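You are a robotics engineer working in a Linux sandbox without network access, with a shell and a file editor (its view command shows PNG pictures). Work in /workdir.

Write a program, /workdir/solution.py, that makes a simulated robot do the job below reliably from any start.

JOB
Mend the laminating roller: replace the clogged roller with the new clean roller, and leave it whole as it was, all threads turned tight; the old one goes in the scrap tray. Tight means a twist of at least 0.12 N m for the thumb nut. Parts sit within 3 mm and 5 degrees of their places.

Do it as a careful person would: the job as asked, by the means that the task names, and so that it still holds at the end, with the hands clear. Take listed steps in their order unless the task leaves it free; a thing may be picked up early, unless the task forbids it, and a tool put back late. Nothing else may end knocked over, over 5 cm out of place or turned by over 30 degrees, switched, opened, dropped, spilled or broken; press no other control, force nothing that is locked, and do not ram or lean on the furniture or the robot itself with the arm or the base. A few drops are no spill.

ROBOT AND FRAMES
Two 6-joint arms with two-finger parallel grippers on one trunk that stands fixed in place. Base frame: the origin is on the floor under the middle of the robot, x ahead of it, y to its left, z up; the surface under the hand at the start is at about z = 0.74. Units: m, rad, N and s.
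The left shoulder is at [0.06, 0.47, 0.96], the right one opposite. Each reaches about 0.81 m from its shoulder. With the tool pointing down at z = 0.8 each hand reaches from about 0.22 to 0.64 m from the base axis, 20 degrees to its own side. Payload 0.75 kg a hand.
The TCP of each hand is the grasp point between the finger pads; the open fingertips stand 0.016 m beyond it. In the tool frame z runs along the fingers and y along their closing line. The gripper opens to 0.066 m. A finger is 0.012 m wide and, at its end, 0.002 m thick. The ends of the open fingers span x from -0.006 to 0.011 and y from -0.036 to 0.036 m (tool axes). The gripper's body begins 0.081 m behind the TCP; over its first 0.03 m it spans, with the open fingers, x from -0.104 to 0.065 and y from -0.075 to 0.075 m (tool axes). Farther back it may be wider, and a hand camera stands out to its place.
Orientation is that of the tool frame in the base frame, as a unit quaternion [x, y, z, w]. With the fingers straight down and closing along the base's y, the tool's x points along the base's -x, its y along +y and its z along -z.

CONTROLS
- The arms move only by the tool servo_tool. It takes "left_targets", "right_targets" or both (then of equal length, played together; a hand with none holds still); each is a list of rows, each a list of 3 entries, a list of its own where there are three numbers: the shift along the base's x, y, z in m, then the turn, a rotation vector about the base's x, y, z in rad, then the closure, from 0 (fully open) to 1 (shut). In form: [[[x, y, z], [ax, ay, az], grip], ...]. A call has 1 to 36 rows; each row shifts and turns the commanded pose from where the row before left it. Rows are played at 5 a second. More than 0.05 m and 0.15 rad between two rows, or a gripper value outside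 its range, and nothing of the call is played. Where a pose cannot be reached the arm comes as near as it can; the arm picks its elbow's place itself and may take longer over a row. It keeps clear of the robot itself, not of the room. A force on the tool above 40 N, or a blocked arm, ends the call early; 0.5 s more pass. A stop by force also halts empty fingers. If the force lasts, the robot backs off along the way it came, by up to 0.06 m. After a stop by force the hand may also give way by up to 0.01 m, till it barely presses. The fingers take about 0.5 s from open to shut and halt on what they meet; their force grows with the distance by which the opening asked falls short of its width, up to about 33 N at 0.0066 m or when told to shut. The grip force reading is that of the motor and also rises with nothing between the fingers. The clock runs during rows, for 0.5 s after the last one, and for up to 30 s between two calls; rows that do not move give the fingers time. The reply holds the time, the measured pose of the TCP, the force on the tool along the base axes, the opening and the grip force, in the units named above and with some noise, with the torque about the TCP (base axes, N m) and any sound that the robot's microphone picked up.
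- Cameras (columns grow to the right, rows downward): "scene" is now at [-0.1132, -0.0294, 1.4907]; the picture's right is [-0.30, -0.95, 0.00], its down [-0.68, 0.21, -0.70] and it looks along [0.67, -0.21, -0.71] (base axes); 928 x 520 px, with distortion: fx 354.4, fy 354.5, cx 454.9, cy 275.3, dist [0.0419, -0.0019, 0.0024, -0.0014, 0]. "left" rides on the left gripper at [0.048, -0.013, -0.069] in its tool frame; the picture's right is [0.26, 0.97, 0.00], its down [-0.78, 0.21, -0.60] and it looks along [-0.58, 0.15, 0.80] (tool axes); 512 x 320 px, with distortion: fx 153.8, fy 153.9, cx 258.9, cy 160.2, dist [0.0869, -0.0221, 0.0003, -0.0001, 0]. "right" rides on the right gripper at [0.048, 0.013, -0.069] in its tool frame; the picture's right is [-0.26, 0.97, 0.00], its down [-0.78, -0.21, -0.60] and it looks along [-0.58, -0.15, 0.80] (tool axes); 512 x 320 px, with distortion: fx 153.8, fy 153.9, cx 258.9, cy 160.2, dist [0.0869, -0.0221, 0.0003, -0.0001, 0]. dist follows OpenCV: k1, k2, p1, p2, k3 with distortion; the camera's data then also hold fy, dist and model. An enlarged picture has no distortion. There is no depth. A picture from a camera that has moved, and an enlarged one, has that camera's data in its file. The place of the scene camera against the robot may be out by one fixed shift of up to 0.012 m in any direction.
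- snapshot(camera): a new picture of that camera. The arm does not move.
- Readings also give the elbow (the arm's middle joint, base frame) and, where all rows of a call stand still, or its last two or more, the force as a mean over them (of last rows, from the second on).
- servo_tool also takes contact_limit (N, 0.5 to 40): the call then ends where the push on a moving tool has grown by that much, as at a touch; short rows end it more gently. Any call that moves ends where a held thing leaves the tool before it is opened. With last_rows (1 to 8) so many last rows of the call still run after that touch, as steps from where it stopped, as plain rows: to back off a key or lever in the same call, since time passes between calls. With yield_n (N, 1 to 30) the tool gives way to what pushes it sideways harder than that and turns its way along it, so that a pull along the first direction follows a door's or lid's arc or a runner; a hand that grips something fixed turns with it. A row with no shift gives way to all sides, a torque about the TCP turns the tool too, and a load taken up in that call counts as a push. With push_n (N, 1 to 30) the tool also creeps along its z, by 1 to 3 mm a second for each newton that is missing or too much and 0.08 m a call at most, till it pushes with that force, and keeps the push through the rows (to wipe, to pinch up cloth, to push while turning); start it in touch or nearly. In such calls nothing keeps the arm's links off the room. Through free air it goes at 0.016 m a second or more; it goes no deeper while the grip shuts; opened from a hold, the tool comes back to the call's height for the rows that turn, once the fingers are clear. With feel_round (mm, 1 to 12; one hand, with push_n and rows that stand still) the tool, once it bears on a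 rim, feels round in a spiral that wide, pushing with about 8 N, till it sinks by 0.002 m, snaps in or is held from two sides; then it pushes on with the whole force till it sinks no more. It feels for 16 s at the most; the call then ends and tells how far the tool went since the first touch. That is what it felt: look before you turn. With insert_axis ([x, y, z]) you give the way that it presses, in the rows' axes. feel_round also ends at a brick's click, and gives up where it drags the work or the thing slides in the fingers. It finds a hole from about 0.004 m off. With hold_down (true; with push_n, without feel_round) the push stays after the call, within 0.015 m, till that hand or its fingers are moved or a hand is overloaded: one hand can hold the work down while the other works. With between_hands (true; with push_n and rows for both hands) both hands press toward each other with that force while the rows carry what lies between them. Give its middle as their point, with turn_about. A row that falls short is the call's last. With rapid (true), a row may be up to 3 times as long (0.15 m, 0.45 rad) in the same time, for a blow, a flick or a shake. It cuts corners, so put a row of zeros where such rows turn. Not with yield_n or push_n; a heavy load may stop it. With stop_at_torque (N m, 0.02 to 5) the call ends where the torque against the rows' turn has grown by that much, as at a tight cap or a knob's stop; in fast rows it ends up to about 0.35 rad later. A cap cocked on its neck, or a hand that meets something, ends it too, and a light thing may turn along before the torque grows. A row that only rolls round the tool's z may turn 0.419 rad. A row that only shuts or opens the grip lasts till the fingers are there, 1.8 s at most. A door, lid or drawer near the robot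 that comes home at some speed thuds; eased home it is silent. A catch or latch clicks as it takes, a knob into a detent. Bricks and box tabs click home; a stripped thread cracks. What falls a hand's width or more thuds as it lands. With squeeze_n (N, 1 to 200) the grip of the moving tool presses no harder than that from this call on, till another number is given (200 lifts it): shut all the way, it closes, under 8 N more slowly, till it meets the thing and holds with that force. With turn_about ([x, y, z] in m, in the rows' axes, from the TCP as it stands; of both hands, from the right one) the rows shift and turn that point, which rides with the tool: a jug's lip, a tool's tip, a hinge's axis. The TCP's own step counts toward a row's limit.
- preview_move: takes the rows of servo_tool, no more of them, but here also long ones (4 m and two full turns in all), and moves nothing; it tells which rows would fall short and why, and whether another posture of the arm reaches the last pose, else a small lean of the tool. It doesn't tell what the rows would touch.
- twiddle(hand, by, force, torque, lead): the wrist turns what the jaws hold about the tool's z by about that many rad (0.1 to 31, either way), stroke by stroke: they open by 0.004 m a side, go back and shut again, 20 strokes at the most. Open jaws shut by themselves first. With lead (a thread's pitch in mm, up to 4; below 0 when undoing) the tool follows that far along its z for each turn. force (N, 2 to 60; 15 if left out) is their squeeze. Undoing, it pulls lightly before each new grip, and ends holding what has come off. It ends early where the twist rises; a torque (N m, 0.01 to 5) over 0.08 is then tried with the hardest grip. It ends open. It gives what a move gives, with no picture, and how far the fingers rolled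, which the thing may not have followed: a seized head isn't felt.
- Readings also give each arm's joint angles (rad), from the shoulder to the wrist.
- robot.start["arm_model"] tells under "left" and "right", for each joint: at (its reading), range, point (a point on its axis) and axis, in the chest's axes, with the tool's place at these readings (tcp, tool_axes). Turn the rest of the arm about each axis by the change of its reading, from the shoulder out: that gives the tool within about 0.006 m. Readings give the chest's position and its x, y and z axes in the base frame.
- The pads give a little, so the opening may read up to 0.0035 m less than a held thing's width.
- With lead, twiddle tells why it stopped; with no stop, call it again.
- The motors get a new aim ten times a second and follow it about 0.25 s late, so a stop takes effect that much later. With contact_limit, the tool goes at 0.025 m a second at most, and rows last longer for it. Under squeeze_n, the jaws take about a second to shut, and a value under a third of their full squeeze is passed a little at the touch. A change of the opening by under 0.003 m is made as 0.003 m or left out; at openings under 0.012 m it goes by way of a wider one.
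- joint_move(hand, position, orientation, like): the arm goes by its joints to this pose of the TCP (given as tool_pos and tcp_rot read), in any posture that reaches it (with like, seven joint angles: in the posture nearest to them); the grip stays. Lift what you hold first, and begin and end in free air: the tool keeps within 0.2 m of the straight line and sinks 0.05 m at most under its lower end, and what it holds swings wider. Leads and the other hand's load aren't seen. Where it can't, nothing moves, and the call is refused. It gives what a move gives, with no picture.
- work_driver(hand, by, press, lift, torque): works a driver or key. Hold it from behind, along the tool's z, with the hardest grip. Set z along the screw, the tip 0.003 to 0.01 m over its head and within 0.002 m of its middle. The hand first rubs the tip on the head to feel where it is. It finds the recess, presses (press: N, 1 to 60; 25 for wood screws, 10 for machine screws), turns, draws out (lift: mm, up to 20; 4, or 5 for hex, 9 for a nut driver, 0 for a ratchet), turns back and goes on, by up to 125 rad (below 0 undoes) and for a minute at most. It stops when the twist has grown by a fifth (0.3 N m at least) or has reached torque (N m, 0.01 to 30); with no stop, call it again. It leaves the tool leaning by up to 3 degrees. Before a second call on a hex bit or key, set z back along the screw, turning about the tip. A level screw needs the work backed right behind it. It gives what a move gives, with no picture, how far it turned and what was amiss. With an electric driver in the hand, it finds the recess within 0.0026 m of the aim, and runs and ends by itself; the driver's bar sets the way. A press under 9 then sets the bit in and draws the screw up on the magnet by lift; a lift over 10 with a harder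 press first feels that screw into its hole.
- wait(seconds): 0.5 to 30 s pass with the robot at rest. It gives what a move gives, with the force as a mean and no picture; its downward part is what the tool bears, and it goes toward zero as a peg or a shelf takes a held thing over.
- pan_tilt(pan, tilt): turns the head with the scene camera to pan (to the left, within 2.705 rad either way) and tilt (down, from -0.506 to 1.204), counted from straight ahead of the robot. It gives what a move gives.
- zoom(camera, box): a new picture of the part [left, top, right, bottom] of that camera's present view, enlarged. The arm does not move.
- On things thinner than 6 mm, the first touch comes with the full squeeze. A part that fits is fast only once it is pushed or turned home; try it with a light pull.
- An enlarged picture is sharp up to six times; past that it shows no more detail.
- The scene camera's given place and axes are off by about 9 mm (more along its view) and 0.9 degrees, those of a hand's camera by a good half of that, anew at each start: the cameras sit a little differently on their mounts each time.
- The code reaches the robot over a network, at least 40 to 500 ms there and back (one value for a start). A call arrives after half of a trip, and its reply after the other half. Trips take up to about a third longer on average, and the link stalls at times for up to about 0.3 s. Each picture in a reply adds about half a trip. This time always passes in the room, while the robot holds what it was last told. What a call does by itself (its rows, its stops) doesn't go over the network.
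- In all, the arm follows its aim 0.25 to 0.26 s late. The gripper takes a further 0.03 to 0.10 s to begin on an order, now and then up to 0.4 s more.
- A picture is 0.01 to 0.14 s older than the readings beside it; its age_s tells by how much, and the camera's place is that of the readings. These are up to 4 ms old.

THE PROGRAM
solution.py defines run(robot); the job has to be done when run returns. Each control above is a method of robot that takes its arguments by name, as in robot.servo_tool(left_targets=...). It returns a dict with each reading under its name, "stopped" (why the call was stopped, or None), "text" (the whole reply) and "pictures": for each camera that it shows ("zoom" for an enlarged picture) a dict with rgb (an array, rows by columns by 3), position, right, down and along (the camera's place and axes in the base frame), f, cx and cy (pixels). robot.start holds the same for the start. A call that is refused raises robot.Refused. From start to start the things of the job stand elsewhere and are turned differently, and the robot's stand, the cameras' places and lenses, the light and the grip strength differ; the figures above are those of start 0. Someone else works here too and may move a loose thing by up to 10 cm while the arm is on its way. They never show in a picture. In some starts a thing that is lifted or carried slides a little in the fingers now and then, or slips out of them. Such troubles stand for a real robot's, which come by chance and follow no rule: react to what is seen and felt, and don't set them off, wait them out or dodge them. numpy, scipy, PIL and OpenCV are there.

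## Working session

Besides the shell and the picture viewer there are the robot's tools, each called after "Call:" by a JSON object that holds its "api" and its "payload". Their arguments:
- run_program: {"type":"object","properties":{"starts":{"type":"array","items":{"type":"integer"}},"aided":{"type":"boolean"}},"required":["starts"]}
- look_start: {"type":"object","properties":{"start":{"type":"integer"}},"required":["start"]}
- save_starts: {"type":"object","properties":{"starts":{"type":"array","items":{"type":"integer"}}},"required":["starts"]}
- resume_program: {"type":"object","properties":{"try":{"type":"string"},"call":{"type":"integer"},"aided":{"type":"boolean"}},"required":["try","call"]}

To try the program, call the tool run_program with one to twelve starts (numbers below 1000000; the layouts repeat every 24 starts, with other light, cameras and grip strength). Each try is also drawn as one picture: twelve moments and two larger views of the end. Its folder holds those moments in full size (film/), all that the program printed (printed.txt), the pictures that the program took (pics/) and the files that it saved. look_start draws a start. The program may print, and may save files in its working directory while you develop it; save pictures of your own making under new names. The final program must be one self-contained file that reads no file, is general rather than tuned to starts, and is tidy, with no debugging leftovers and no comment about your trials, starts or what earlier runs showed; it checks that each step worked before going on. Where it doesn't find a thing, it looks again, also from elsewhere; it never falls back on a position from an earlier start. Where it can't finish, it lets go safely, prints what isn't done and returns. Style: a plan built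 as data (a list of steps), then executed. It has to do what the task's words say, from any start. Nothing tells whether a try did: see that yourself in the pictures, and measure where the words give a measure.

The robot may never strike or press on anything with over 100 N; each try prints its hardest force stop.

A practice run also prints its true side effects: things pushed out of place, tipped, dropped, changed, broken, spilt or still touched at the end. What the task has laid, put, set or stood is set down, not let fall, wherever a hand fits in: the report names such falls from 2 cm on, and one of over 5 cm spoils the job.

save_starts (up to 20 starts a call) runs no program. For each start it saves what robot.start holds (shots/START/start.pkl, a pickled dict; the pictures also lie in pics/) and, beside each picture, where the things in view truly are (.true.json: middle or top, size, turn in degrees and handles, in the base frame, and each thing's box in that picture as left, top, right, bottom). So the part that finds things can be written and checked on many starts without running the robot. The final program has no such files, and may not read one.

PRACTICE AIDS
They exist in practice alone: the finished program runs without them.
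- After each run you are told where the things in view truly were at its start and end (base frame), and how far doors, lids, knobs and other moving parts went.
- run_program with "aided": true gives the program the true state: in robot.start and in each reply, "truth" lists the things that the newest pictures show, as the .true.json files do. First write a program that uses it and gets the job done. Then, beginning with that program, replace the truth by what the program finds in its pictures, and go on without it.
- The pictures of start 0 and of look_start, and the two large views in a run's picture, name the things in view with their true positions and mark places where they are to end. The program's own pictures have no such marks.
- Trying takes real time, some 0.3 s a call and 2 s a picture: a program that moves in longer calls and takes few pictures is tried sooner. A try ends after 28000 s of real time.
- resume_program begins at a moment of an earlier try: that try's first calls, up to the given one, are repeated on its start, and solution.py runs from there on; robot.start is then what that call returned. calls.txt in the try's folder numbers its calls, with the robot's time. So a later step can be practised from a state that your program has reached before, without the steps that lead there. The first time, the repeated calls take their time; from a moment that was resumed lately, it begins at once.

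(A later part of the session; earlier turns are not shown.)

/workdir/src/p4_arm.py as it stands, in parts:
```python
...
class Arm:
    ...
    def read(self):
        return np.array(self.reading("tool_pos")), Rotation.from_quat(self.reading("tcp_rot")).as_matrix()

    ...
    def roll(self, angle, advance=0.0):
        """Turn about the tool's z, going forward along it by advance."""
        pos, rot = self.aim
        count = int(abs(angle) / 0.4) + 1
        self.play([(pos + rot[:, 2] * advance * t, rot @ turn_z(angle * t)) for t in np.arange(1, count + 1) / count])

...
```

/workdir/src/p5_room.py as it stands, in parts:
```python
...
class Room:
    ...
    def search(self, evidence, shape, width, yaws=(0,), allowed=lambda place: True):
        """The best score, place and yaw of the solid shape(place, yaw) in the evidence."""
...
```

Call:
{"api": "run_program", "payload": {"starts": [57,68,50,52,54,55,67,70,64,58]}}

```text
start 57: the program ran to its end; ended at 812 s after 532 calls; force stops 0; side effects: none; picture: runs/027_start57/film.png
truly, at the start (base frame, m): clean roller middle [0.568, 0.041, 0.752], turned 31.0 degrees; thumb nut middle [0.425, -0.03, 0.853], turned -90.0 degrees; clogged roller middle [0.425, -0.03, 0.807], turned -90.0 degrees; scrap top [0.394, 0.074, 0.744], turned -171.0 degrees; scrap tray middle [0.394, 0.074, 0.756], turned -171.0 degrees; gasket middle [0.465, -0.455, 0.749], turned -90.0 degrees; silicone cup middle [0.305, -0.49, 0.77], turned -90.0 degrees; roller leaflet middle [0.708, -0.038, 0.873], turned -85.0 degrees; roller stand middle [0.525, 0.108, 0.755], turned -67.0 degrees
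truly, at the end (base frame, m): clean roller middle [0.425, -0.03, 0.807], turned -130.0 degrees; thumb nut middle [0.425, -0.03, 0.853], turned -41.0 degrees; clogged roller middle [0.401, 0.066, 0.781], turned -129.0 degrees; scrap top [0.394, 0.074, 0.744], turned -171.0 degrees; rag middle [0.569, 0.599, 0.963], its own corners [[0.404, 0.768, 0.964], [0.401, 0.445, 0.963], [0.724, 0.436, 0.964], [0.727, 0.76, 0.963]], 100% lying open; top tool chest drawer middle [0.469, 0.65, 0.872], slid to 0.0 (shut 0.0, open 0.375); silicone cup middle [0.305, -0.49, 0.77], turned -90.0 degrees; vacuum gauge middle [0.303, -0.635, 0.776], turned -90.0 degrees; gasket middle [0.465, -0.455, 0.749], turned -90.0 degrees; second tool chest drawer middle [0.469, 0.65, 0.779], slid to 0.0 (shut 0.0, open 0.375); vacuum pot middle [0.46, -0.66, 0.782], turned -90.0 degrees
truly, parts that move: top tool chest drawer slides from 0 (shut) to 375 (open) mm: 0 at the start, 0 to 0 on the way, 0 at the end; second tool chest drawer slides from 0 (shut) to 375 (open) mm: 0 at the start, 0 to 0 on the way, 0 at the end
  fed clean roller hops 2 foot-tip [ 0.4  0.7 -7.9]
  fed thumb nut hops 3 foot-tip [ 0.3  0.4 -3.6]
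DONE calls 532 sim 812 real 1083

start 68: the program ran to its end; ended at 767 s after 480 calls; force stops 0; side effects: none; picture: runs/027_start68/film.png
truly, at the start (base frame, m): clean roller middle [0.563, 0.256, 0.777], turned -131.0 degrees; thumb nut middle [0.425, 0.07, 0.853], turned -90.0 degrees; clogged roller middle [0.425, 0.07, 0.807], turned -90.0 degrees; scrap top [0.543, 0.054, 0.744], turned -167.0 degrees; scrap tray middle [0.543, 0.054, 0.756], turned -167.0 degrees; silicone cup middle [0.305, -0.39, 0.77], turned -90.0 degrees; roller stand middle [0.515, 0.19, 0.755], turned -90.0 degrees; gasket middle [0.465, -0.355, 0.749], turned -90.0 degrees
truly, at the end (base frame, m): clean roller middle [0.425, 0.07, 0.807], turned 143.0 degrees; thumb nut middle [0.425, 0.07, 0.853], turned -6.0 degrees; clogged roller middle [0.549, 0.057, 0.781], turned -101.0 degrees; scrap top [0.543, 0.054, 0.744], turned -167.0 degrees; vacuum gauge middle [0.303, -0.535, 0.776], turned -90.0 degrees; silicone cup middle [0.305, -0.39, 0.77], turned -90.0 degrees; rag middle [0.569, 0.699, 0.963], its own corners [[0.404, 0.868, 0.964], [0.401, 0.545, 0.963], [0.724, 0.536, 0.964], [0.727, 0.86, 0.963]], 100% lying open; vacuum pot middle [0.46, -0.56, 0.782], turned -90.0 degrees; top tool chest drawer middle [0.469, 0.75, 0.872], slid to 0.0 (shut 0.0, open 0.375); fittings board middle [0.303, -0.62, 0.749], turned -90.0 degrees; gasket middle [0.465, -0.355, 0.749], turned -90.0 degrees
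truly, parts that move: top tool chest drawer slides from 0 (shut) to 375 (open) mm: 0 at the start, 0 to 0 on the way, 0 at the end
  fed clean roller hops 3 foot-tip [ 0.4  0.3 -6.8]
  fed thumb nut hops 5 foot-tip [-0.9  0.7 -3.5]
DONE calls 480 sim 766 real 1027

start 50: the program ran to its end; ended at 748 s after 483 calls; force stops 0; side effects: none; picture: runs/027_start50/film.png
truly, at the start (base frame, m): clean roller middle [0.485, 0.033, 0.777], turned 119.0 degrees; thumb nut middle [0.425, 0.07, 0.853], turned -90.0 degrees; clogged roller middle [0.425, 0.07, 0.807], turned -90.0 degrees; scrap top [0.336, 0.059, 0.744], turned -82.0 degrees; scrap tray middle [0.336, 0.059, 0.756], turned -82.0 degrees; roller stand middle [0.515, 0.19, 0.755], turned -90.0 degrees; silicone cup middle [0.305, -0.39, 0.77], turned -90.0 degrees; gasket middle [0.465, -0.355, 0.749], turned -90.0 degrees; roller leaflet middle [0.686, 0.032, 0.873], turned -89.0 degrees
truly, at the end (base frame, m): clean roller middle [0.425, 0.07, 0.807], turned 125.0 degrees; thumb nut middle [0.425, 0.07, 0.853], turned 162.0 degrees; clogged roller middle [0.342, 0.061, 0.781], turned -112.0 degrees; scrap top [0.336, 0.059, 0.744], turned -82.0 degrees; vacuum gauge middle [0.303, -0.535, 0.776], turned -90.0 degrees; silicone cup middle [0.305, -0.39, 0.77], turned -90.0 degrees; rag middle [0.569, 0.699, 0.963], its own corners [[0.404, 0.868, 0.964], [0.401, 0.545, 0.963], [0.724, 0.536, 0.964], [0.727, 0.86, 0.963]], 100% lying open; vacuum pot middle [0.46, -0.56, 0.782], turned -90.0 degrees; top tool chest drawer middle [0.469, 0.75, 0.872], slid to 0.0 (shut 0.0, open 0.375); fittings board middle [0.303, -0.62, 0.749], turned -90.0 degrees; gasket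 middle [0.465, -0.355, 0.749], turned -90.0 degrees
truly, parts that move: top tool chest drawer slides from 0 (shut) to 375 (open) mm: 0 at the start, 0 to 0 on the way, 0 at the end
  fed clean roller hops 2 foot-tip [ 0.1 -0.1 -7.4]
TROUBLE in screw_nut_on call 248 : the thumb nut slipped out of the fingers
  fed thumb nut hops 3 foot-tip [-0.   1.6 -3.9]
DONE calls 483 sim 748 real 1072

start 52: the program ran to its end; ended at 628 s after 437 calls; force stops 0; side effects: none; picture: runs/027_start52/film.png
truly, at the start (base frame, m): clean roller middle [0.381, 0.141, 0.777], turned -83.0 degrees; thumb nut middle [0.425, 0.07, 0.853], turned -90.0 degrees; clogged roller middle [0.425, 0.07, 0.807], turned -90.0 degrees; scrap top [0.546, 0.077, 0.744], turned -175.0 degrees; silicone cup middle [0.305, -0.39, 0.77], turned -90.0 degrees; roller stand middle [0.515, 0.19, 0.755], turned -90.0 degrees
truly, at the end (base frame, m): clean roller middle [0.425, 0.07, 0.807], turned -50.0 degrees; thumb nut middle [0.425, 0.07, 0.853], turned 143.0 degrees; clogged roller middle [0.555, 0.078, 0.781], turned -91.0 degrees; scrap top [0.546, 0.077, 0.744], turned -175.0 degrees; vacuum gauge middle [0.303, -0.535, 0.776], turned -90.0 degrees; silicone cup middle [0.305, -0.39, 0.77], turned -90.0 degrees; rag middle [0.569, 0.699, 0.963], its own corners [[0.404, 0.868, 0.964], [0.401, 0.545, 0.963], [0.724, 0.536, 0.964], [0.727, 0.86, 0.963]], 100% lying open; vacuum pot middle [0.46, -0.56, 0.782], turned -90.0 degrees; top tool chest drawer middle [0.469, 0.75, 0.872], slid to 0.0 (shut 0.0, open 0.375); fittings board middle [0.303, -0.62, 0.749], turned -90.0 degrees; gasket middle [0.465, -0.355, 0.749], turned -90.0 degrees
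truly, parts that move: top tool chest drawer slides from 0 (shut) to 375 (open) mm: 0 at the start, 0 to 0 on the way, 0 at the end
  fed clean roller hops 1 foot-tip [ 0.3 -1.  -7.8]
  fed thumb nut hops 1 foot-tip [-0.   0.4 -4.2]
DONE calls 437 sim 628 real 910

start 54: the program ran to its end; ended at 596 s after 402 calls; force stops 0; side effects: none; picture: runs/027_start54/film.png
truly, at the start (base frame, m): clean roller middle [0.399, -0.073, 0.777], turned -34.0 degrees; thumb nut middle [0.475, -0.08, 0.853], turned -90.0 degrees; clogged roller middle [0.475, -0.08, 0.807], turned -90.0 degrees; scrap top [0.4, 0.04, 0.744], turned -90.0 degrees; scrap tray middle [0.4, 0.04, 0.756], turned -90.0 degrees; roller stand middle [0.565, 0.04, 0.755], turned -90.0 degrees
truly, at the end (base frame, m): clean roller middle [0.475, -0.08, 0.807], turned 3.0 degrees; thumb nut middle [0.475, -0.08, 0.853], turned 127.0 degrees; clogged roller middle [0.402, 0.043, 0.781], turned -160.0 degrees; scrap top [0.4, 0.04, 0.744], turned -90.0 degrees; top tool chest drawer middle [0.519, 0.6, 0.872], slid to 0.0 (shut 0.0, open 0.375); rag middle [0.619, 0.549, 0.963], its own corners [[0.454, 0.718, 0.964], [0.451, 0.395, 0.963], [0.774, 0.386, 0.964], [0.777, 0.71, 0.963]], 100% lying open; silicone cup middle [0.355, -0.54, 0.77], turned -90.0 degrees; vacuum gauge middle [0.353, -0.685, 0.776], turned -90.0 degrees; second tool chest drawer middle [0.519, 0.6, 0.779], slid to 0.0 (shut 0.0, open 0.375); gasket middle [0.515, -0.505, 0.749], turned -90.0 degrees
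truly, parts that move: top tool chest drawer slides from 0 (shut) to 375 (open) mm: 0 at the start, 0 to 0 on the way, 0 at the end; second tool chest drawer slides from 0 (shut) to 375 (open) mm: 0 at the start, 0 to 0 on the way, 0 at the end
  fed clean roller hops 1 foot-tip [ 0.2 -0.4 -6.4]
  fed thumb nut hops 1 foot-tip [-0.1  0.1 -5.7]
DONE calls 402 sim 596 real 898

start 55: the program ran to its end; ended at 726 s after 522 calls; force stops 0; side effects: none; picture: runs/027_start55/film.png
truly, at the start (base frame, m): clean roller middle [0.48, -0.146, 0.777], turned 166.0 degrees; thumb nut middle [0.425, -0.13, 0.853], turned -90.0 degrees; clogged roller middle [0.425, -0.13, 0.807], turned -90.0 degrees; scrap top [0.35, -0.01, 0.744], turned -90.0 degrees; scrap tray middle [0.35, -0.01, 0.756], turned -90.0 degrees; roller stand middle [0.515, -0.01, 0.755], turned -90.0 degrees; roller leaflet middle [0.693, -0.203, 0.873], turned -84.0 degrees
truly, at the end (base frame, m): clean roller middle [0.425, -0.13, 0.807], turned 99.0 degrees; thumb nut middle [0.425, -0.13, 0.853], turned -144.0 degrees; clogged roller middle [0.358, -0.015, 0.781], turned -148.0 degrees; scrap top [0.35, -0.01, 0.744], turned -90.0 degrees; rag middle [0.569, 0.499, 0.963], its own corners [[0.404, 0.668, 0.964], [0.401, 0.345, 0.963], [0.724, 0.336, 0.964], [0.727, 0.66, 0.963]], 100% lying open; top tool chest drawer middle [0.469, 0.55, 0.872], slid to 0.0 (shut 0.0, open 0.375); silicone cup middle [0.305, -0.59, 0.77], turned -90.0 degrees; second tool chest drawer middle [0.469, 0.55, 0.779], slid to 0.0 (shut 0.0, open 0.375); gasket middle [0.465, -0.555, 0.749], turned -90.0 degrees; vacuum gauge middle [0.303, -0.735, 0.776], turned -90.0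 degrees
truly, parts that move: top tool chest drawer slides from 0 (shut) to 375 (open) mm: 0 at the start, 0 to 0 on the way, 0 at the end; second tool chest drawer slides from 0 (shut) to 375 (open) mm: 0 at the start, 0 to 0 on the way, 0 at the end
TROUBLE in take_nut_off call 92 : stopped in row 13 (right hand): the held thing left the tool; the commanded pose is now the measured one
TROUBLE in take_nut_off call 111 : stopped in row 12 (right hand): the held thing left the tool; the commanded pose is now the measured one
  fed clean roller hops 1 foot-tip [ 0.8  1.  -7.4]
  fed thumb nut hops 4 foot-tip [-0.9  0.5 -3.1]
DONE calls 522 sim 726 real 989

start 67: the program ran to its end; ended at 677 s after 432 calls; force stops 0; side effects: none; picture: runs/027_start67/film.png
truly, at the start (base frame, m): clean roller middle [0.495, -0.071, 0.777], turned -8.0 degrees; thumb nut middle [0.475, -0.13, 0.853], turned -90.0 degrees; clogged roller middle [0.475, -0.13, 0.807], turned -90.0 degrees; scrap top [0.4, -0.01, 0.744], turned -90.0 degrees; scrap tray middle [0.4, -0.01, 0.756], turned -90.0 degrees; roller stand middle [0.565, -0.01, 0.755], turned -90.0 degrees; silicone cup middle [0.355, -0.59, 0.77], turned -90.0 degrees; gasket middle [0.515, -0.555, 0.749], turned -90.0 degrees
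truly, at the end (base frame, m): clean roller middle [0.475, -0.13, 0.807], turned 110.0 degrees; thumb nut middle [0.475, -0.13, 0.853], turned 138.0 degrees; clogged roller middle [0.403, -0.005, 0.781], turned -139.0 degrees; scrap top [0.4, -0.01, 0.744], turned -90.0 degrees; top tool chest drawer middle [0.519, 0.55, 0.872], slid to 0.0 (shut 0.0, open 0.375); rag middle [0.619, 0.499, 0.963], its own corners [[0.453, 0.668, 0.964], [0.451, 0.345, 0.963], [0.774, 0.336, 0.964], [0.776, 0.66, 0.963]], 100% lying open; silicone cup middle [0.355, -0.59, 0.77], turned -90.0 degrees; second tool chest drawer middle [0.519, 0.55, 0.779], slid to 0.0 (shut 0.0, open 0.375); gasket middle [0.515, -0.555, 0.749], turned -90.0 degrees; vacuum gauge middle [0.353, -0.735, 0.776], turned -90.0 degrees
truly, parts that move: top tool chest drawer slides from 0 (shut) to 375 (open) mm: 0 at the start, 0 to 0 on the way, 0 at the end; second tool chest drawer slides from 0 (shut) to 375 (open) mm: 0 at the start, 0 to 0 on the way, 0 at the end
TROUBLE in take_nut_off call 94 : the thumb nut slipped out of the fingers
  fed clean roller hops 3 foot-tip [ 0.1 -0.6 -6. ]
  fed thumb nut hops 2 foot-tip [-0.2 -0.1 -3.9]
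DONE calls 432 sim 677 real 948

start 70: the program ran to its end; ended at 602 s after 435 calls; force stops 0; side effects: none; picture: runs/027_start70/film.png
truly, at the start (base frame, m): clean roller middle [0.56, 0.055, 0.777], turned -114.0 degrees; thumb nut middle [0.525, -0.13, 0.853], turned -90.0 degrees; clogged roller middle [0.525, -0.13, 0.807], turned -90.0 degrees; scrap top [0.45, -0.01, 0.744], turned -90.0 degrees; top tool chest drawer middle [0.569, 0.55, 0.872], slid to 0.0 (shut 0.0, open 0.375); second tool chest drawer middle [0.569, 0.55, 0.779], slid to 0.0 (shut 0.0, open 0.375); rag middle [0.669, 0.499, 0.963], its own corners [[0.503, 0.668, 0.964], [0.501, 0.345, 0.963], [0.824, 0.336, 0.964], [0.826, 0.66, 0.963]], 100% lying open; scrap tray middle [0.45, -0.01, 0.756], turned -90.0 degrees; third tool chest drawer middle [0.569, 0.55, 0.685], slid to 0.0 (shut 0.0, open 0.375); roller stand middle [0.615, -0.01, 0.755], turned -90.0 degrees
truly, at the end (base frame, m): clean roller middle [0.525, -0.13, 0.807], turned 145.0 degrees; thumb nut middle [0.525, -0.13, 0.853], turned 138.0 degrees; clogged roller middle [0.447, -0.005, 0.781], turned -43.0 degrees; scrap top [0.45, -0.01, 0.744], turned -90.0 degrees; top tool chest drawer middle [0.569, 0.55, 0.872], slid to 0.0 (shut 0.0, open 0.375); silicone cup middle [0.405, -0.59, 0.77], turned -90.0 degrees; rag middle [0.669, 0.499, 0.963], its own corners [[0.503, 0.668, 0.964], [0.501, 0.345, 0.963], [0.824, 0.336, 0.964], [0.826, 0.66, 0.963]], 100% lying open; second tool chest drawer middle [0.569, 0.55, 0.779], slid to 0.0 (shut 0.0, open 0.375); vacuum gauge middle [0.403, -0.735, 0.776], turned -90.0 degrees; gasket middle [0.565, -0.555, 0.749], turned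 -90.0 degrees
truly, parts that move: top tool chest drawer slides from 0 (shut) to 375 (open) mm: 0 at the start, 0 to 0 on the way, 0 at the end; second tool chest drawer slides from 0 (shut) to 375 (open) mm: 0 at the start, 0 to 0 on the way, 0 at the end; third tool chest drawer slides from 0 (shut) to 375 (open) mm: 0 at the start, 0 to 0 on the way, 0 at the end
  fed clean roller hops 1 foot-tip [ 0.8  0.4 -8. ]
  fed thumb nut hops 1 foot-tip [-0.9  0.2 -3.9]
DONE calls 435 sim 602 real 926

start 64: the program ran to its end; ended at 733 s after 502 calls; force stops 0; side effects: none; picture: runs/027_start64/film.png
truly, at the start (base frame, m): clean roller middle [0.297, -0.064, 0.777], turned -69.0 degrees; thumb nut middle [0.425, -0.08, 0.853], turned -90.0 degrees; clogged roller middle [0.425, -0.08, 0.807], turned -90.0 degrees; scrap top [0.35, 0.04, 0.744], turned -90.0 degrees; scrap tray middle [0.35, 0.04, 0.756], turned -90.0 degrees; roller stand middle [0.515, 0.04, 0.755], turned -90.0 degrees; roller leaflet middle [0.698, -0.139, 0.873], turned -92.0 degrees
truly, at the end (base frame, m): clean roller middle [0.425, -0.08, 0.807], turned -36.0 degrees; thumb nut middle [0.425, -0.08, 0.853], turned 146.0 degrees; clogged roller middle [0.357, 0.038, 0.781], turned 180.0 degrees; scrap top [0.35, 0.04, 0.744], turned -90.0 degrees; rag middle [0.569, 0.549, 0.963], its own corners [[0.403, 0.718, 0.964], [0.401, 0.395, 0.963], [0.724, 0.386, 0.964], [0.726, 0.71, 0.963]], 100% lying open; top tool chest drawer middle [0.469, 0.6, 0.872], slid to 0.0 (shut 0.0, open 0.375); silicone cup middle [0.305, -0.54, 0.77], turned -90.0 degrees; second tool chest drawer middle [0.469, 0.6, 0.779], slid to 0.0 (shut 0.0, open 0.375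); vacuum gauge middle [0.303, -0.685, 0.776], turned -90.0 degrees; gasket middle [0.465, -0.505, 0.749], turned -90.0 degrees; vacuum pot middle [0.46, -0.71, 0.782], turned -90.0 degrees
truly, parts that move: top tool chest drawer slides from 0 (shut) to 375 (open) mm: 0 at the start, 0 to 0 on the way, 0 at the end; second tool chest drawer slides from 0 (shut) to 375 (open) mm: 0 at the start, 0 to 0 on the way, 0 at the end
  fed clean roller hops 4 foot-tip [ 0.5 -0.9 -6.2]
TROUBLE in put_clean_roller_on call 245 : the clean roller sticks on the axle
  fed clean roller hops 2 foot-tip [ 0.5 -1.3 -8.5]
TROUBLE in screw_nut_on call 303 : the thumb nut slipped out of the fingers
  fed thumb nut hops 1 foot-tip [ 0.1  0.2 -3.8]
DONE calls 502 sim 733 real 1058

start 58: the program ran to its end; ended at 683 s after 434 calls; force stops 0; side effects: none; picture: runs/027_start58/film.png
truly, at the start (base frame, m): clean roller middle [0.514, -0.145, 0.777], turned -137.0 degrees; thumb nut middle [0.425, -0.08, 0.853], turned -90.0 degrees; clogged roller middle [0.425, -0.08, 0.807], turned -90.0 degrees; scrap top [0.35, 0.04, 0.744], turned -90.0 degrees; scrap tray middle [0.35, 0.04, 0.756], turned -90.0 degrees; gasket middle [0.465, -0.505, 0.749], turned -90.0 degrees; roller stand middle [0.515, 0.04, 0.755], turned -90.0 degrees; silicone cup middle [0.305, -0.54, 0.77], turned -90.0 degrees; roller leaflet middle [0.696, -0.07, 0.873], turned -89.0 degrees
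truly, at the end (base frame, m): clean roller middle [0.425, -0.08, 0.807], turned -173.0 degrees; thumb nut middle [0.425, -0.08, 0.853], turned -87.0 degrees; clogged roller middle [0.353, 0.043, 0.781], turned -125.0 degrees; scrap top [0.35, 0.04, 0.744], turned -90.0 degrees; rag middle [0.569, 0.549, 0.963], its own corners [[0.403, 0.718, 0.964], [0.401, 0.395, 0.963], [0.724, 0.386, 0.964], [0.726, 0.71, 0.963]], 100% lying open; top tool chest drawer middle [0.469, 0.6, 0.872], slid to 0.0 (shut 0.0, open 0.375); silicone cup middle [0.305, -0.54, 0.77], turned -90.0 degrees; second tool chest drawer middle [0.469, 0.6, 0.779], slid to 0.0 (shut 0.0, open 0.375); gasket middle [0.465, -0.505, 0.749], turned -90.0 degrees; vacuum gauge middle [0.303, -0.685, 0.776], turned -90.0 degrees; vacuum pot middle [0.46, -0.71, 0.782], turned -90.0 degrees
truly, parts that move: top tool chest drawer slides from 0 (shut) to 375 (open) mm: 0 at the start, 0 to 0 on the way, 0 at the end; second tool chest drawer slides from 0 (shut) to 375 (open) mm: 0 at the start, 0 to 0 on the way, 0 at the end
  fed clean roller hops 1 foot-tip [  0.8   0.9 -11.1]
  fed thumb nut hops 1 foot-tip [-1.   0.2 -3.6]
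DONE calls 434 sim 682 real 955
```

```bash
cd /workdir; cat > dev/tight.py <<'EOF'
import sys,re,glob
for run in sorted(sum((glob.glob('runs/'+a+'*') for a in sys.argv[1:]),[])):
    try: L=open(run+'/log.txt').read().split('#### step 6')
    except: continue
    if len(L)<2: continue
    off=len(re.findall(r'unscrew/roll',L[0])); strokes=[[]]
    for l in L[1].split('\n'):
        m=re.search(r'drive_nut/roll.*Mz (\S+)',l)
        if m: strokes[-1].append(round(float(m[1])*100))
        elif strokes[-1]: strokes.append([])
    strokes=[s for s in strokes if s]
    print(run[5:],'off',off,'on',len(strokes),'|',*strokes[-2][-13:],'(%d)|'%len(strokes[-2]),*strokes[-1][-22:],'(%d)'%len(strokes[-1]))
EOF
python dev/tight.py 026 027
```

```text
026_start48 off 8 on 9 | 9 6 10 10 9 12 11 11 21 22 26 24 29 (16)| 34 (1)
026_start56 off 8 on 9 | 4 6 8 23 26 28 (6)| 39 (1)
026_start63 off 9 on 10 | 8 10 7 11 12 9 16 17 20 26 27 25 31 (17)| 33 (1)
026_start66 off 8 on 9 | 11 3 10 24 29 (5)| 38 (1)
027_start50 off 8 on 9 | 7 8 11 16 19 19 23 17 18 23 26 26 32 (14)| 27 32 (2)
027_start52 off 8 on 9 | 2 9 8 15 18 22 24 26 25 24 23 24 31 (13)| 31 (1)
027_start54 off 8 on 9 | 9 6 8 12 27 29 (6)| 32 (1)
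027_start55 off 11 on 10 | 8 9 6 5 7 19 23 26 24 20 16 12 28 (16)| 13 22 30 (3)
027_start57 off 8 on 9 | 10 7 3 5 5 6 18 20 22 24 27 24 35 (23)| 26 41 (2)
027_start58 off 8 on 10 | 20 24 18 24 29 (5)| 23 22 19 14 19 34 (6)
027_start64 off 8 on 9 | 2 9 11 24 25 27 32 (7)| 36 (1)
027_start67 off 8 on 9 | 9 8 5 14 16 21 21 20 14 12 26 26 35 (15)| 32 (1)
027_start68 off 9 on 9 | 7 5 6 17 19 21 23 19 18 22 23 24 34 (26)| 38 (1)
027_start70 off 8 on 9 | 6 8 7 11 10 12 26 15 14 17 21 26 28 (13)| 40 (1)
```

```bash
cd /workdir; for s in 50 55 67 64; do echo "=== $s"; grep -B9 -A12 TROUBLE runs/027_start$s/log.txt | grep -v '^>' | cut -c1-175; done
```

```text
=== 50
243 426 l grip/move [328.6 192.5 763.1] F [-0.5, 1.7, 0.2] Mz 0.0 w 0.0474  
  fit 33 ('brass',) off [ 0.3  0.2 -0.3] top [-1.9 -2.7  6.9] axis [  0.7   1.5 -57.3] foot [-2.1 -3.  20.9] agree 0.92
  < sight [328.7 189.3 756.2] lean [-0.4 -1.5  0. ]
245 428 l grip/settle [329.6 188.3 762.2] F [-0.8, 0.7, -1.0] Mz 0.06 w 0.0474  
246 430 l grip/settle [329.3 188.6 761. ] F [-2.0, 1.4, 0.0] Mz -0.01 w 0.0474  
247 431 l grip/jaws [329.  189.  761.2] F [-2.7, 1.6, 0.2] Mz 0.03 w 0.0222  
  < grip left thumb nut tilt 0.00 score 1.44 q [-46.3  30.  109.8   0.   42.  -12.7] offset [0.  0.  2.2]
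248 433 l pick/move [328.9 189.7 811.7] F [0.1, -0.8, -3.7] Mz 0.05 w 0.0 stopped in row 6 (left hand): the held thing left the tool; the commanded pose is now the measured on
## TROUBLE in screw_nut_on call 248 : the thumb nut slipped out of the fingers
249 435 l let_go/jaws [328.9 189.7 811.9] F [0.6, -0.3, 0.0] Mz 0.02 w 0.0477  
250 437 l let_go/move [331.7 188.  869.7] F [-2.1, 1.3, -1.2] Mz 0.02 w 0.0477  
251 440 l travel/move [332.7 186.4 969.3] F [0.1, 0.0, -0.9] Mz 0.05 w 0.0477  
252 445 l travel/move [ 331.9  465.8 1121.7] F [-2.2, -0.2, -3.8] Mz -0.05 w 0.0477  
253 446 l travel/move [ 330.1  470.8 1126. ] F [0.7, -0.5, 1.1] Mz 0.01 w 0.0477  
254 447 l park/park [ 330.2  469.5 1119.1] F [0.3, 0.3, 2.4] Mz 0.01 w 0.0477  
  look 12 axle [426.9  71.4] tray [339.7  61.1] stand [516.4 189.6] {'clogg': [349.0, 64.0, 778.0], 'thumb': [337.0, 192.0, 747.0]}
257 450 l grip/jaws [ 329.8  469.5 1118.8] F [-0.5, -0.5, 1.6] Mz 0.04 w 0.0477  
258 455 l travel/move [336.7 193.7 961.5] F [-0.8, 0.7, -1.0] Mz -0.01 w 0.0477  
259 458 l travel/move [339. 189. 811.] F [2.1, -2.3, -1.0] Mz 0.02 w 0.0477  
=== 55
86 146 r unscrew/push [ 425.1 -126.5  872.6] F [1.4, 3.2, 1.9] Mz 0.02 w 0.0224  
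87 147 r regrip_nut/jaws [ 425.7 -127.2  872.1] F [1.1, 1.0, 1.1] Mz 0.02 w 0.0364  
88 151 r regrip_nut/roll [ 425.1 -126.8  871.9] F [-0.1, -1.1, -0.5] Mz 0.06 w 0.0364  
  fit 13 ('brass',) off [-0.4 -0.2 -0.5] top [ 0.9 -0.3  6.2] axis [  0.4   1.3 -57.3] foot [ 0.8 -0.6 20.2] agree 0.79
  < sight [ 425.1 -125.8  865.7] lean [2.8 1.  0. ]
90 152 r regrip_nut/settle [ 425.5 -126.8  870.2] F [0.2, 0.1, -0.7] Mz 0.04 w 0.0364  
91 154 r regrip_nut/jaws [ 424.6 -126.3  870.3] F [0.0, 0.1, 1.4] Mz 0.05 w 0.0227  
92 157 r unscrew/roll [ 436.9 -138.9  871. ] F [-0.2, -2.0, 0.4] Mz 0.06 w 0.0 stopped in row 13 (right hand): the held thing left the tool; the commanded pose is now the meas
## TROUBLE in take_nut_off call 92 : stopped in row 13 (right hand): the held thing left the tool; the commanded pose is now the measured one
93 159 r let_go/jaws [ 437.1 -140.   871.3] F [-1.7, -2.8, -0.1] Mz 0.03 w 0.0479  
94 161 r let_go/move [ 438.1 -139.1  928.4] F [0.6, -0.1, -0.9] Mz 0.04 w 0.0479  
95 169 r travel/move [ 329.8 -466.9 1129.4] F [-0.6, -1.3, -2.4] Mz 0.08 w 0.0479  
96 170 r travel/move [ 330.3 -466.9 1129.4] F [-3.8, -0.3, -2.2] Mz 0.01 w 0.0479  
97 171 r travel/move [ 331.1 -469.9 1122. ] F [0.2, -0.2, 1.8] Mz 0.01 w 0.0479  
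98 172 r park/park [ 329.6 -469.5 1117.5] F [-1.4, 0.0, -0.9] Mz -0.04 w 0.0479  
99 173 r reach_nut/jaws [ 329.6 -469.2 1117.3] F [-1.7, 0.5, -0.1] Mz -0.06 w 0.0479  
100 181 r travel/move [ 414.3 -167.5  940.2] F [-3.8, -3.7, -0.7] Mz -0.03 w 0.0479  
101 183 r travel/move [ 424.7 -129.4  919.4] F [-1.3, -1.0, -1.2] Mz -0.03 w 0.0479  
102 185 r travel/move [ 425.2 -125.2  892.6] F [3.8, 3.5, -0.5] Mz -0.01 w 0.0479  
  fit 14 ('brass',) off [ 0.3 -0.1 -1.9] top [ 0.7  0.8 27.5] axis [ -0.6   1.9 -57.3] foot [ 0.8  0.4 41.5] agree 0.79
--
105 189 r regrip_nut/jaws [ 425.4 -125.7  869.7] F [4.0, 2.9, 0.5] Mz -0.07 w 0.036  
106 192 r regrip_nut/roll [ 424.9 -126.2  870.1] F [0.9, 1.6, 0.0] Mz 0.02 w 0.036  
  fit 15 ('brass',) off [-0.9 -1.2  0.1] top [-0.3 -0.2  5.1] axis [  0.4   0.  -57.3] foot [-0.4 -0.2 19.1] agree 0.80
  < sight [ 424.6 -126.4  865. ] lean [2.8 1.  0. ]
108 194 r regrip_nut/settle [ 424.9 -126.   870.2] F [3.1, 3.1, 0.0] Mz 0.06 w 0.036  
109 195 r regrip_nut/settle [ 424.  -127.7  870. ] F [-0.3, -1.1, -0.5] Mz 0.03 w 0.036  
110 196 r regrip_nut/jaws [ 424.5 -127.5  870. ] F [3.3, 2.1, 1.4] Mz 0.04 w 0.0224  
111 200 r unscrew/roll [ 432.7 -141.8  870.8] F [-1.3, -1.2, -0.7] Mz 0.05 w 0.0 stopped in row 12 (right hand): the held thing left the tool; the commanded pose is now the me
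## TROUBLE in take_nut_off call 111 : stopped in row 12 (right hand): the held thing left the tool; the commanded pose is now the measured one
112 201 r let_go/jaws [ 432.9 -143.3  870.8] F [-2.3, -2.1, -1.1] Mz -0.01 w 0.0479  
113 203 r let_go/move [ 435.5 -139.7  931.1] F [1.4, 1.7, 0.2] Mz 0.03 w 0.0479  
114 210 r travel/move [ 329.7 -468.  1127. ] F [-2.0, 0.2, -1.9] Mz 0.05 w 0.0479  
115 212 r travel/move [ 330.9 -469.5 1123.3] F [0.4, 0.0, 1.4] Mz -0.01 w 0.0479  
116 213 r park/park [ 330.2 -468.9 1118.6] F [0.2, 0.6, 0.7] Mz -0.02 w 0.0479  
117 214 r reach_nut/jaws [ 330.  -468.4 1118.3] F [-0.1, 0.8, 1.5] Mz -0.06 w 0.0479  
118 222 r travel/move [ 413.1 -168.2  939.9] F [-1.9, -2.8, -0.6] Mz -0.04 w 0.0479  
119 224 r travel/move [ 425.4 -131.1  918.5] F [0.7, 2.0, 0.3] Mz 0.05 w 0.0479  
120 226 r travel/move [ 425.5 -124.8  894.8] F [0.8, 1.7, 0.2] Mz -0.02 w 0.0479  
  fit 16 ('brass',) off [-0.4  0.1 -1.9] top [-0.3  1.3 29.7] axis [ -0.3   1.7 -57.3] foot [-0.2  0.9 43.7] agree 0.79
  < sight [ 425.4 -126.2  865.1] lean [2.8 1.  0. ]
=== 67
86 164 r unscrew/roll [ 472.6 -132.8  870.6] F [-0.7, 1.7, -1.0] Mz -0.02 w 0.0224  
87 166 r unscrew/push [ 470.1 -134.6  876.3] F [-0.1, 0.1, -3.3] Mz -0.03 w 0.0224  
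88 168 r unscrew/push [ 471.  -134.3  882.4] F [-0.8, 0.3, -3.3] Mz -0.04 w 0.0224  
89 170 r unscrew/move [ 471.3 -134.   909.7] F [0.6, 0.1, -1.3] Mz -0.01 w 0.0224  
  fit 13 ('brass',) off [-2.  -0.3  6.2] top [-1.  -0.3 10.2] axis [ -6.4   2.8 -56.9] foot [ 0.6 -1.  24.1] agree 0.92
  look 2 axle [ 473.8 -132.7] tray [402.1 -14.6] stand [564.4 -14. ] {'clean': [495.0, -75.0, 778.0]}
92 174 r travel/move [ 470.9 -134.3  932.4] F [-3.8, -3.3, -2.0] Mz -0.02 w 0.0224  
93 181 r travel/move [ 370.9 -151.1  934.4] F [1.4, 2.3, 1.0] Mz 0.01 w 0.0221  
94 183 r travel/move [ 368.8 -154.9  821.7] F [1.6, 1.6, 1.2] Mz -0.02 w 0.0 stopped in row 8 (right hand): the held thing left the tool; the commanded pose is now the measure
## TROUBLE in take_nut_off call 94 : the thumb nut slipped out of the fingers
95 185 r let_go/jaws [ 368.8 -154.8  821.6] F [0.2, 0.3, -0.4] Mz 0.01 w 0.0479  
96 187 r let_go/move [ 370.7 -158.7  883.9] F [-3.2, -2.5, -0.4] Mz 0.0 w 0.0479  
97 189 r travel/move [ 371.5 -156.9  929.4] F [-0.5, -1.0, -1.5] Mz 0.04 w 0.0479  
98 195 r travel/move [ 331.8 -466.5 1123.4] F [2.0, 0.4, -0.8] Mz 0.01 w 0.0479  
99 196 r travel/move [ 330.6 -470.5 1125.5] F [0.7, 0.1, 0.1] Mz -0.01 w 0.0479  
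100 197 r park/park [ 330.8 -471.  1119.3] F [-0.6, 0.0, 1.6] Mz 0.06 w 0.0479  
#### step 3 pull the clogged roller off the axle call 101
  look 3 axle [ 473.8 -132.7] tray [402.1 -14.6] stand [564.4 -14. ] {'clean': [495.0, -75.0, 778.0], 'thumb': [369.0, -153.0, 747.0]}
103 201 r grip/jaws [ 330.6 -470.9 1118.6] F [0.8, -1.5, 1.0] Mz 0.07 w 0.0479  
104 207 r travel/move [ 465.4 -147.3  916.7] F [1.4, 0.5, -0.6] Mz 0.05 w 0.0479  
105 209 r travel/move [ 474.  -146.   887.9] F [3.4, 1.1, -0.7] Mz 0.0 w 0.0479  
=== 64
237 385 l feel_down/nudge [425.9 -78.3 904.5] F [3.3, -4.4, -0.1] Mz -0.01 w 0.024  
238 386 l feel_down/nudge [425.1 -78.5 901.6] F [3.5, -3.6, 0.1] Mz 0.03 w 0.0237  
239 387 l feel_down/nudge [425.6 -78.6 900.5] F [2.6, -3.3, 0.8] Mz 0.01 w 0.0237  
240 388 l feel_down/nudge [426.1 -79.  899.1] F [2.2, -1.6, 1.7] Mz 0.03 w 0.0237  
  < feel_down aim [425.7 -79.3 905.2] touch None end [ 0.4  0.3 -6.1]
  fit 29 ('steel',) off [-1.6  0.5  1.3] top [-16.9   0.6 -20.8] axis [-34.    1.  -46.1] foot [27.6 -0.7 39.6] agree 0.86
##   fed clean roller hops 4 foot-tip [ 0.5 -0.9 -6.2]
244 390 l put_clean_roller_on/move [426.  -79.  883.7] F [1.1, -0.4, 3.5] Mz 0.01 w 0.0237  
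245 393 l put_clean_roller_on/move [426.1 -79.7 877.4] F [-8.9, 12.6, 6.5] Mz 0.04 w 0.023  
## TROUBLE in put_clean_roller_on call 245 : the clean roller sticks on the axle
246 396 l recover/move [424.6 -79.8 926.4] F [-2.2, 3.2, -2.5] Mz 0.06 w 0.023  
  fit 30 ('steel',) off [ 0.3 -0.2 -0.5] top [-16.5   0.4 -21.3] axis [-34.7   0.5 -45.6] foot [28.8 -0.2 38.4] agree 0.96
248 398 l travel/move [426.9 -79.3 926.4] F [4.4, -5.2, -0.2] Mz 0.01 w 0.023  
  fit 31 ('steel',) off [-0.8 -0.2  0.6] top [-17.3   0.2 -20.7] axis [-35.3   0.2 -45.1] foot [28.9 -0.1 38.3] agree 0.79
252 401 l feed/move [424.3 -75.1 906.9] F [-0.6, 0.5, -2.0] Mz 0.01 w 0.023  
253 402 l feed/settle [424.9 -77.  909.3] F [1.2, -3.2, -1.4] Mz 0.02 w 0.023  
254 403 l feel_down/nudge [425.6 -77.7 910. ] F [-0.5, -0.6, -1.6] Mz 0.03 w 0.023  
255 404 l feel_down/nudge [425.9 -79.  911. ] F [0.5, -2.4, -0.7] Mz 0.04 w 0.023  
  < feel_down aim [424.9 -77.3 905. ] touch [ 1.  -1.7  6. ] end [ 1.  -1.7  6. ]
256 406 l feed/move [425.  -77.1 913.8] F [-2.1, 2.3, -2.1] Mz 0.06 w 0.023  
257 408 l feed/move [426.  -77.8 914.4] F [1.3, -2.1, -1.8] Mz 0.01 w 0.023  
--
  fit 36 ('brass',) off [-0.  -0.   0.4] top [2. 1. 9.] axis [  2.3  -2.6 -57.2] foot [ 1.5  1.7 22.9] agree 0.80
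  < sight [ 310.7 -130.5  756.1] lean [1.5 0.8 0. ]
299 474 r grip/settle [ 310.7 -130.5  762.7] F [0.0, -1.4, -0.6] Mz 0.03 w 0.0474  
300 475 r grip/settle [ 311.6 -127.8  762. ] F [0.4, 0.2, -1.5] Mz 0.06 w 0.0474  
301 476 r grip/settle [ 310.4 -130.1  760.7] F [0.3, -0.4, -0.1] Mz 0.11 w 0.0474  
302 478 r grip/jaws [ 310.8 -130.5  760.8] F [-0.2, -0.1, -0.9] Mz 0.01 w 0.0227  
  < grip right thumb nut tilt 0.00 score 1.42 q [ 54.3  32.9 104.   -2.4  42.  -22.4] offset [0.  0.  2.1]
303 480 r pick/move [ 310.1 -132.5  809.6] F [0.5, -0.3, 0.1] Mz 0.05 w 0.0 stopped in row 7 (right hand): the held thing left the tool; the commanded pose is now the measured
## TROUBLE in screw_nut_on call 303 : the thumb nut slipped out of the fingers
304 482 r let_go/jaws [ 310.2 -132.6  809.6] F [0.8, 0.3, 0.0] Mz 0.01 w 0.0477  
305 484 r let_go/move [ 313.7 -129.3  866.6] F [1.1, 1.4, 0.1] Mz 0.02 w 0.0477  
306 486 r travel/move [ 312.9 -129.2  929.1] F [-0.7, -1.0, -2.0] Mz 0.0 w 0.0477  
307 491 r travel/move [ 331.1 -467.3 1121.1] F [-1.6, -0.2, -3.2] Mz 0.02 w 0.0477  
308 493 r travel/move [ 329.6 -469.  1125. ] F [0.1, -0.3, 0.8] Mz 0.04 w 0.0477  
309 494 r park/park [ 330.4 -469.4 1118.9] F [0.5, 0.5, 1.9] Mz -0.04 w 0.0477  
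  look 12 axle [424.7 -78. ] tray [354.9  41. ] stand [516.7  39.9] {'clogg': [362.0, 40.0, 778.0], 'thumb': [310.0, -129.0, 747.0]}
312 497 r grip/jaws [ 330.4 -469.4 1118.2] F [-0.3, 1.0, 1.2] Mz -0.08 w 0.0477  
313 502 r travel/move [ 307.8 -132.3  919.4] F [-0.6, -0.4, -0.9] Mz -0.03 w 0.0477  
314 505 r travel/move [ 311.3 -126.8  811.1] F [-0.6, -1.9, -1.2] Mz 0.03 w 0.0477  
```

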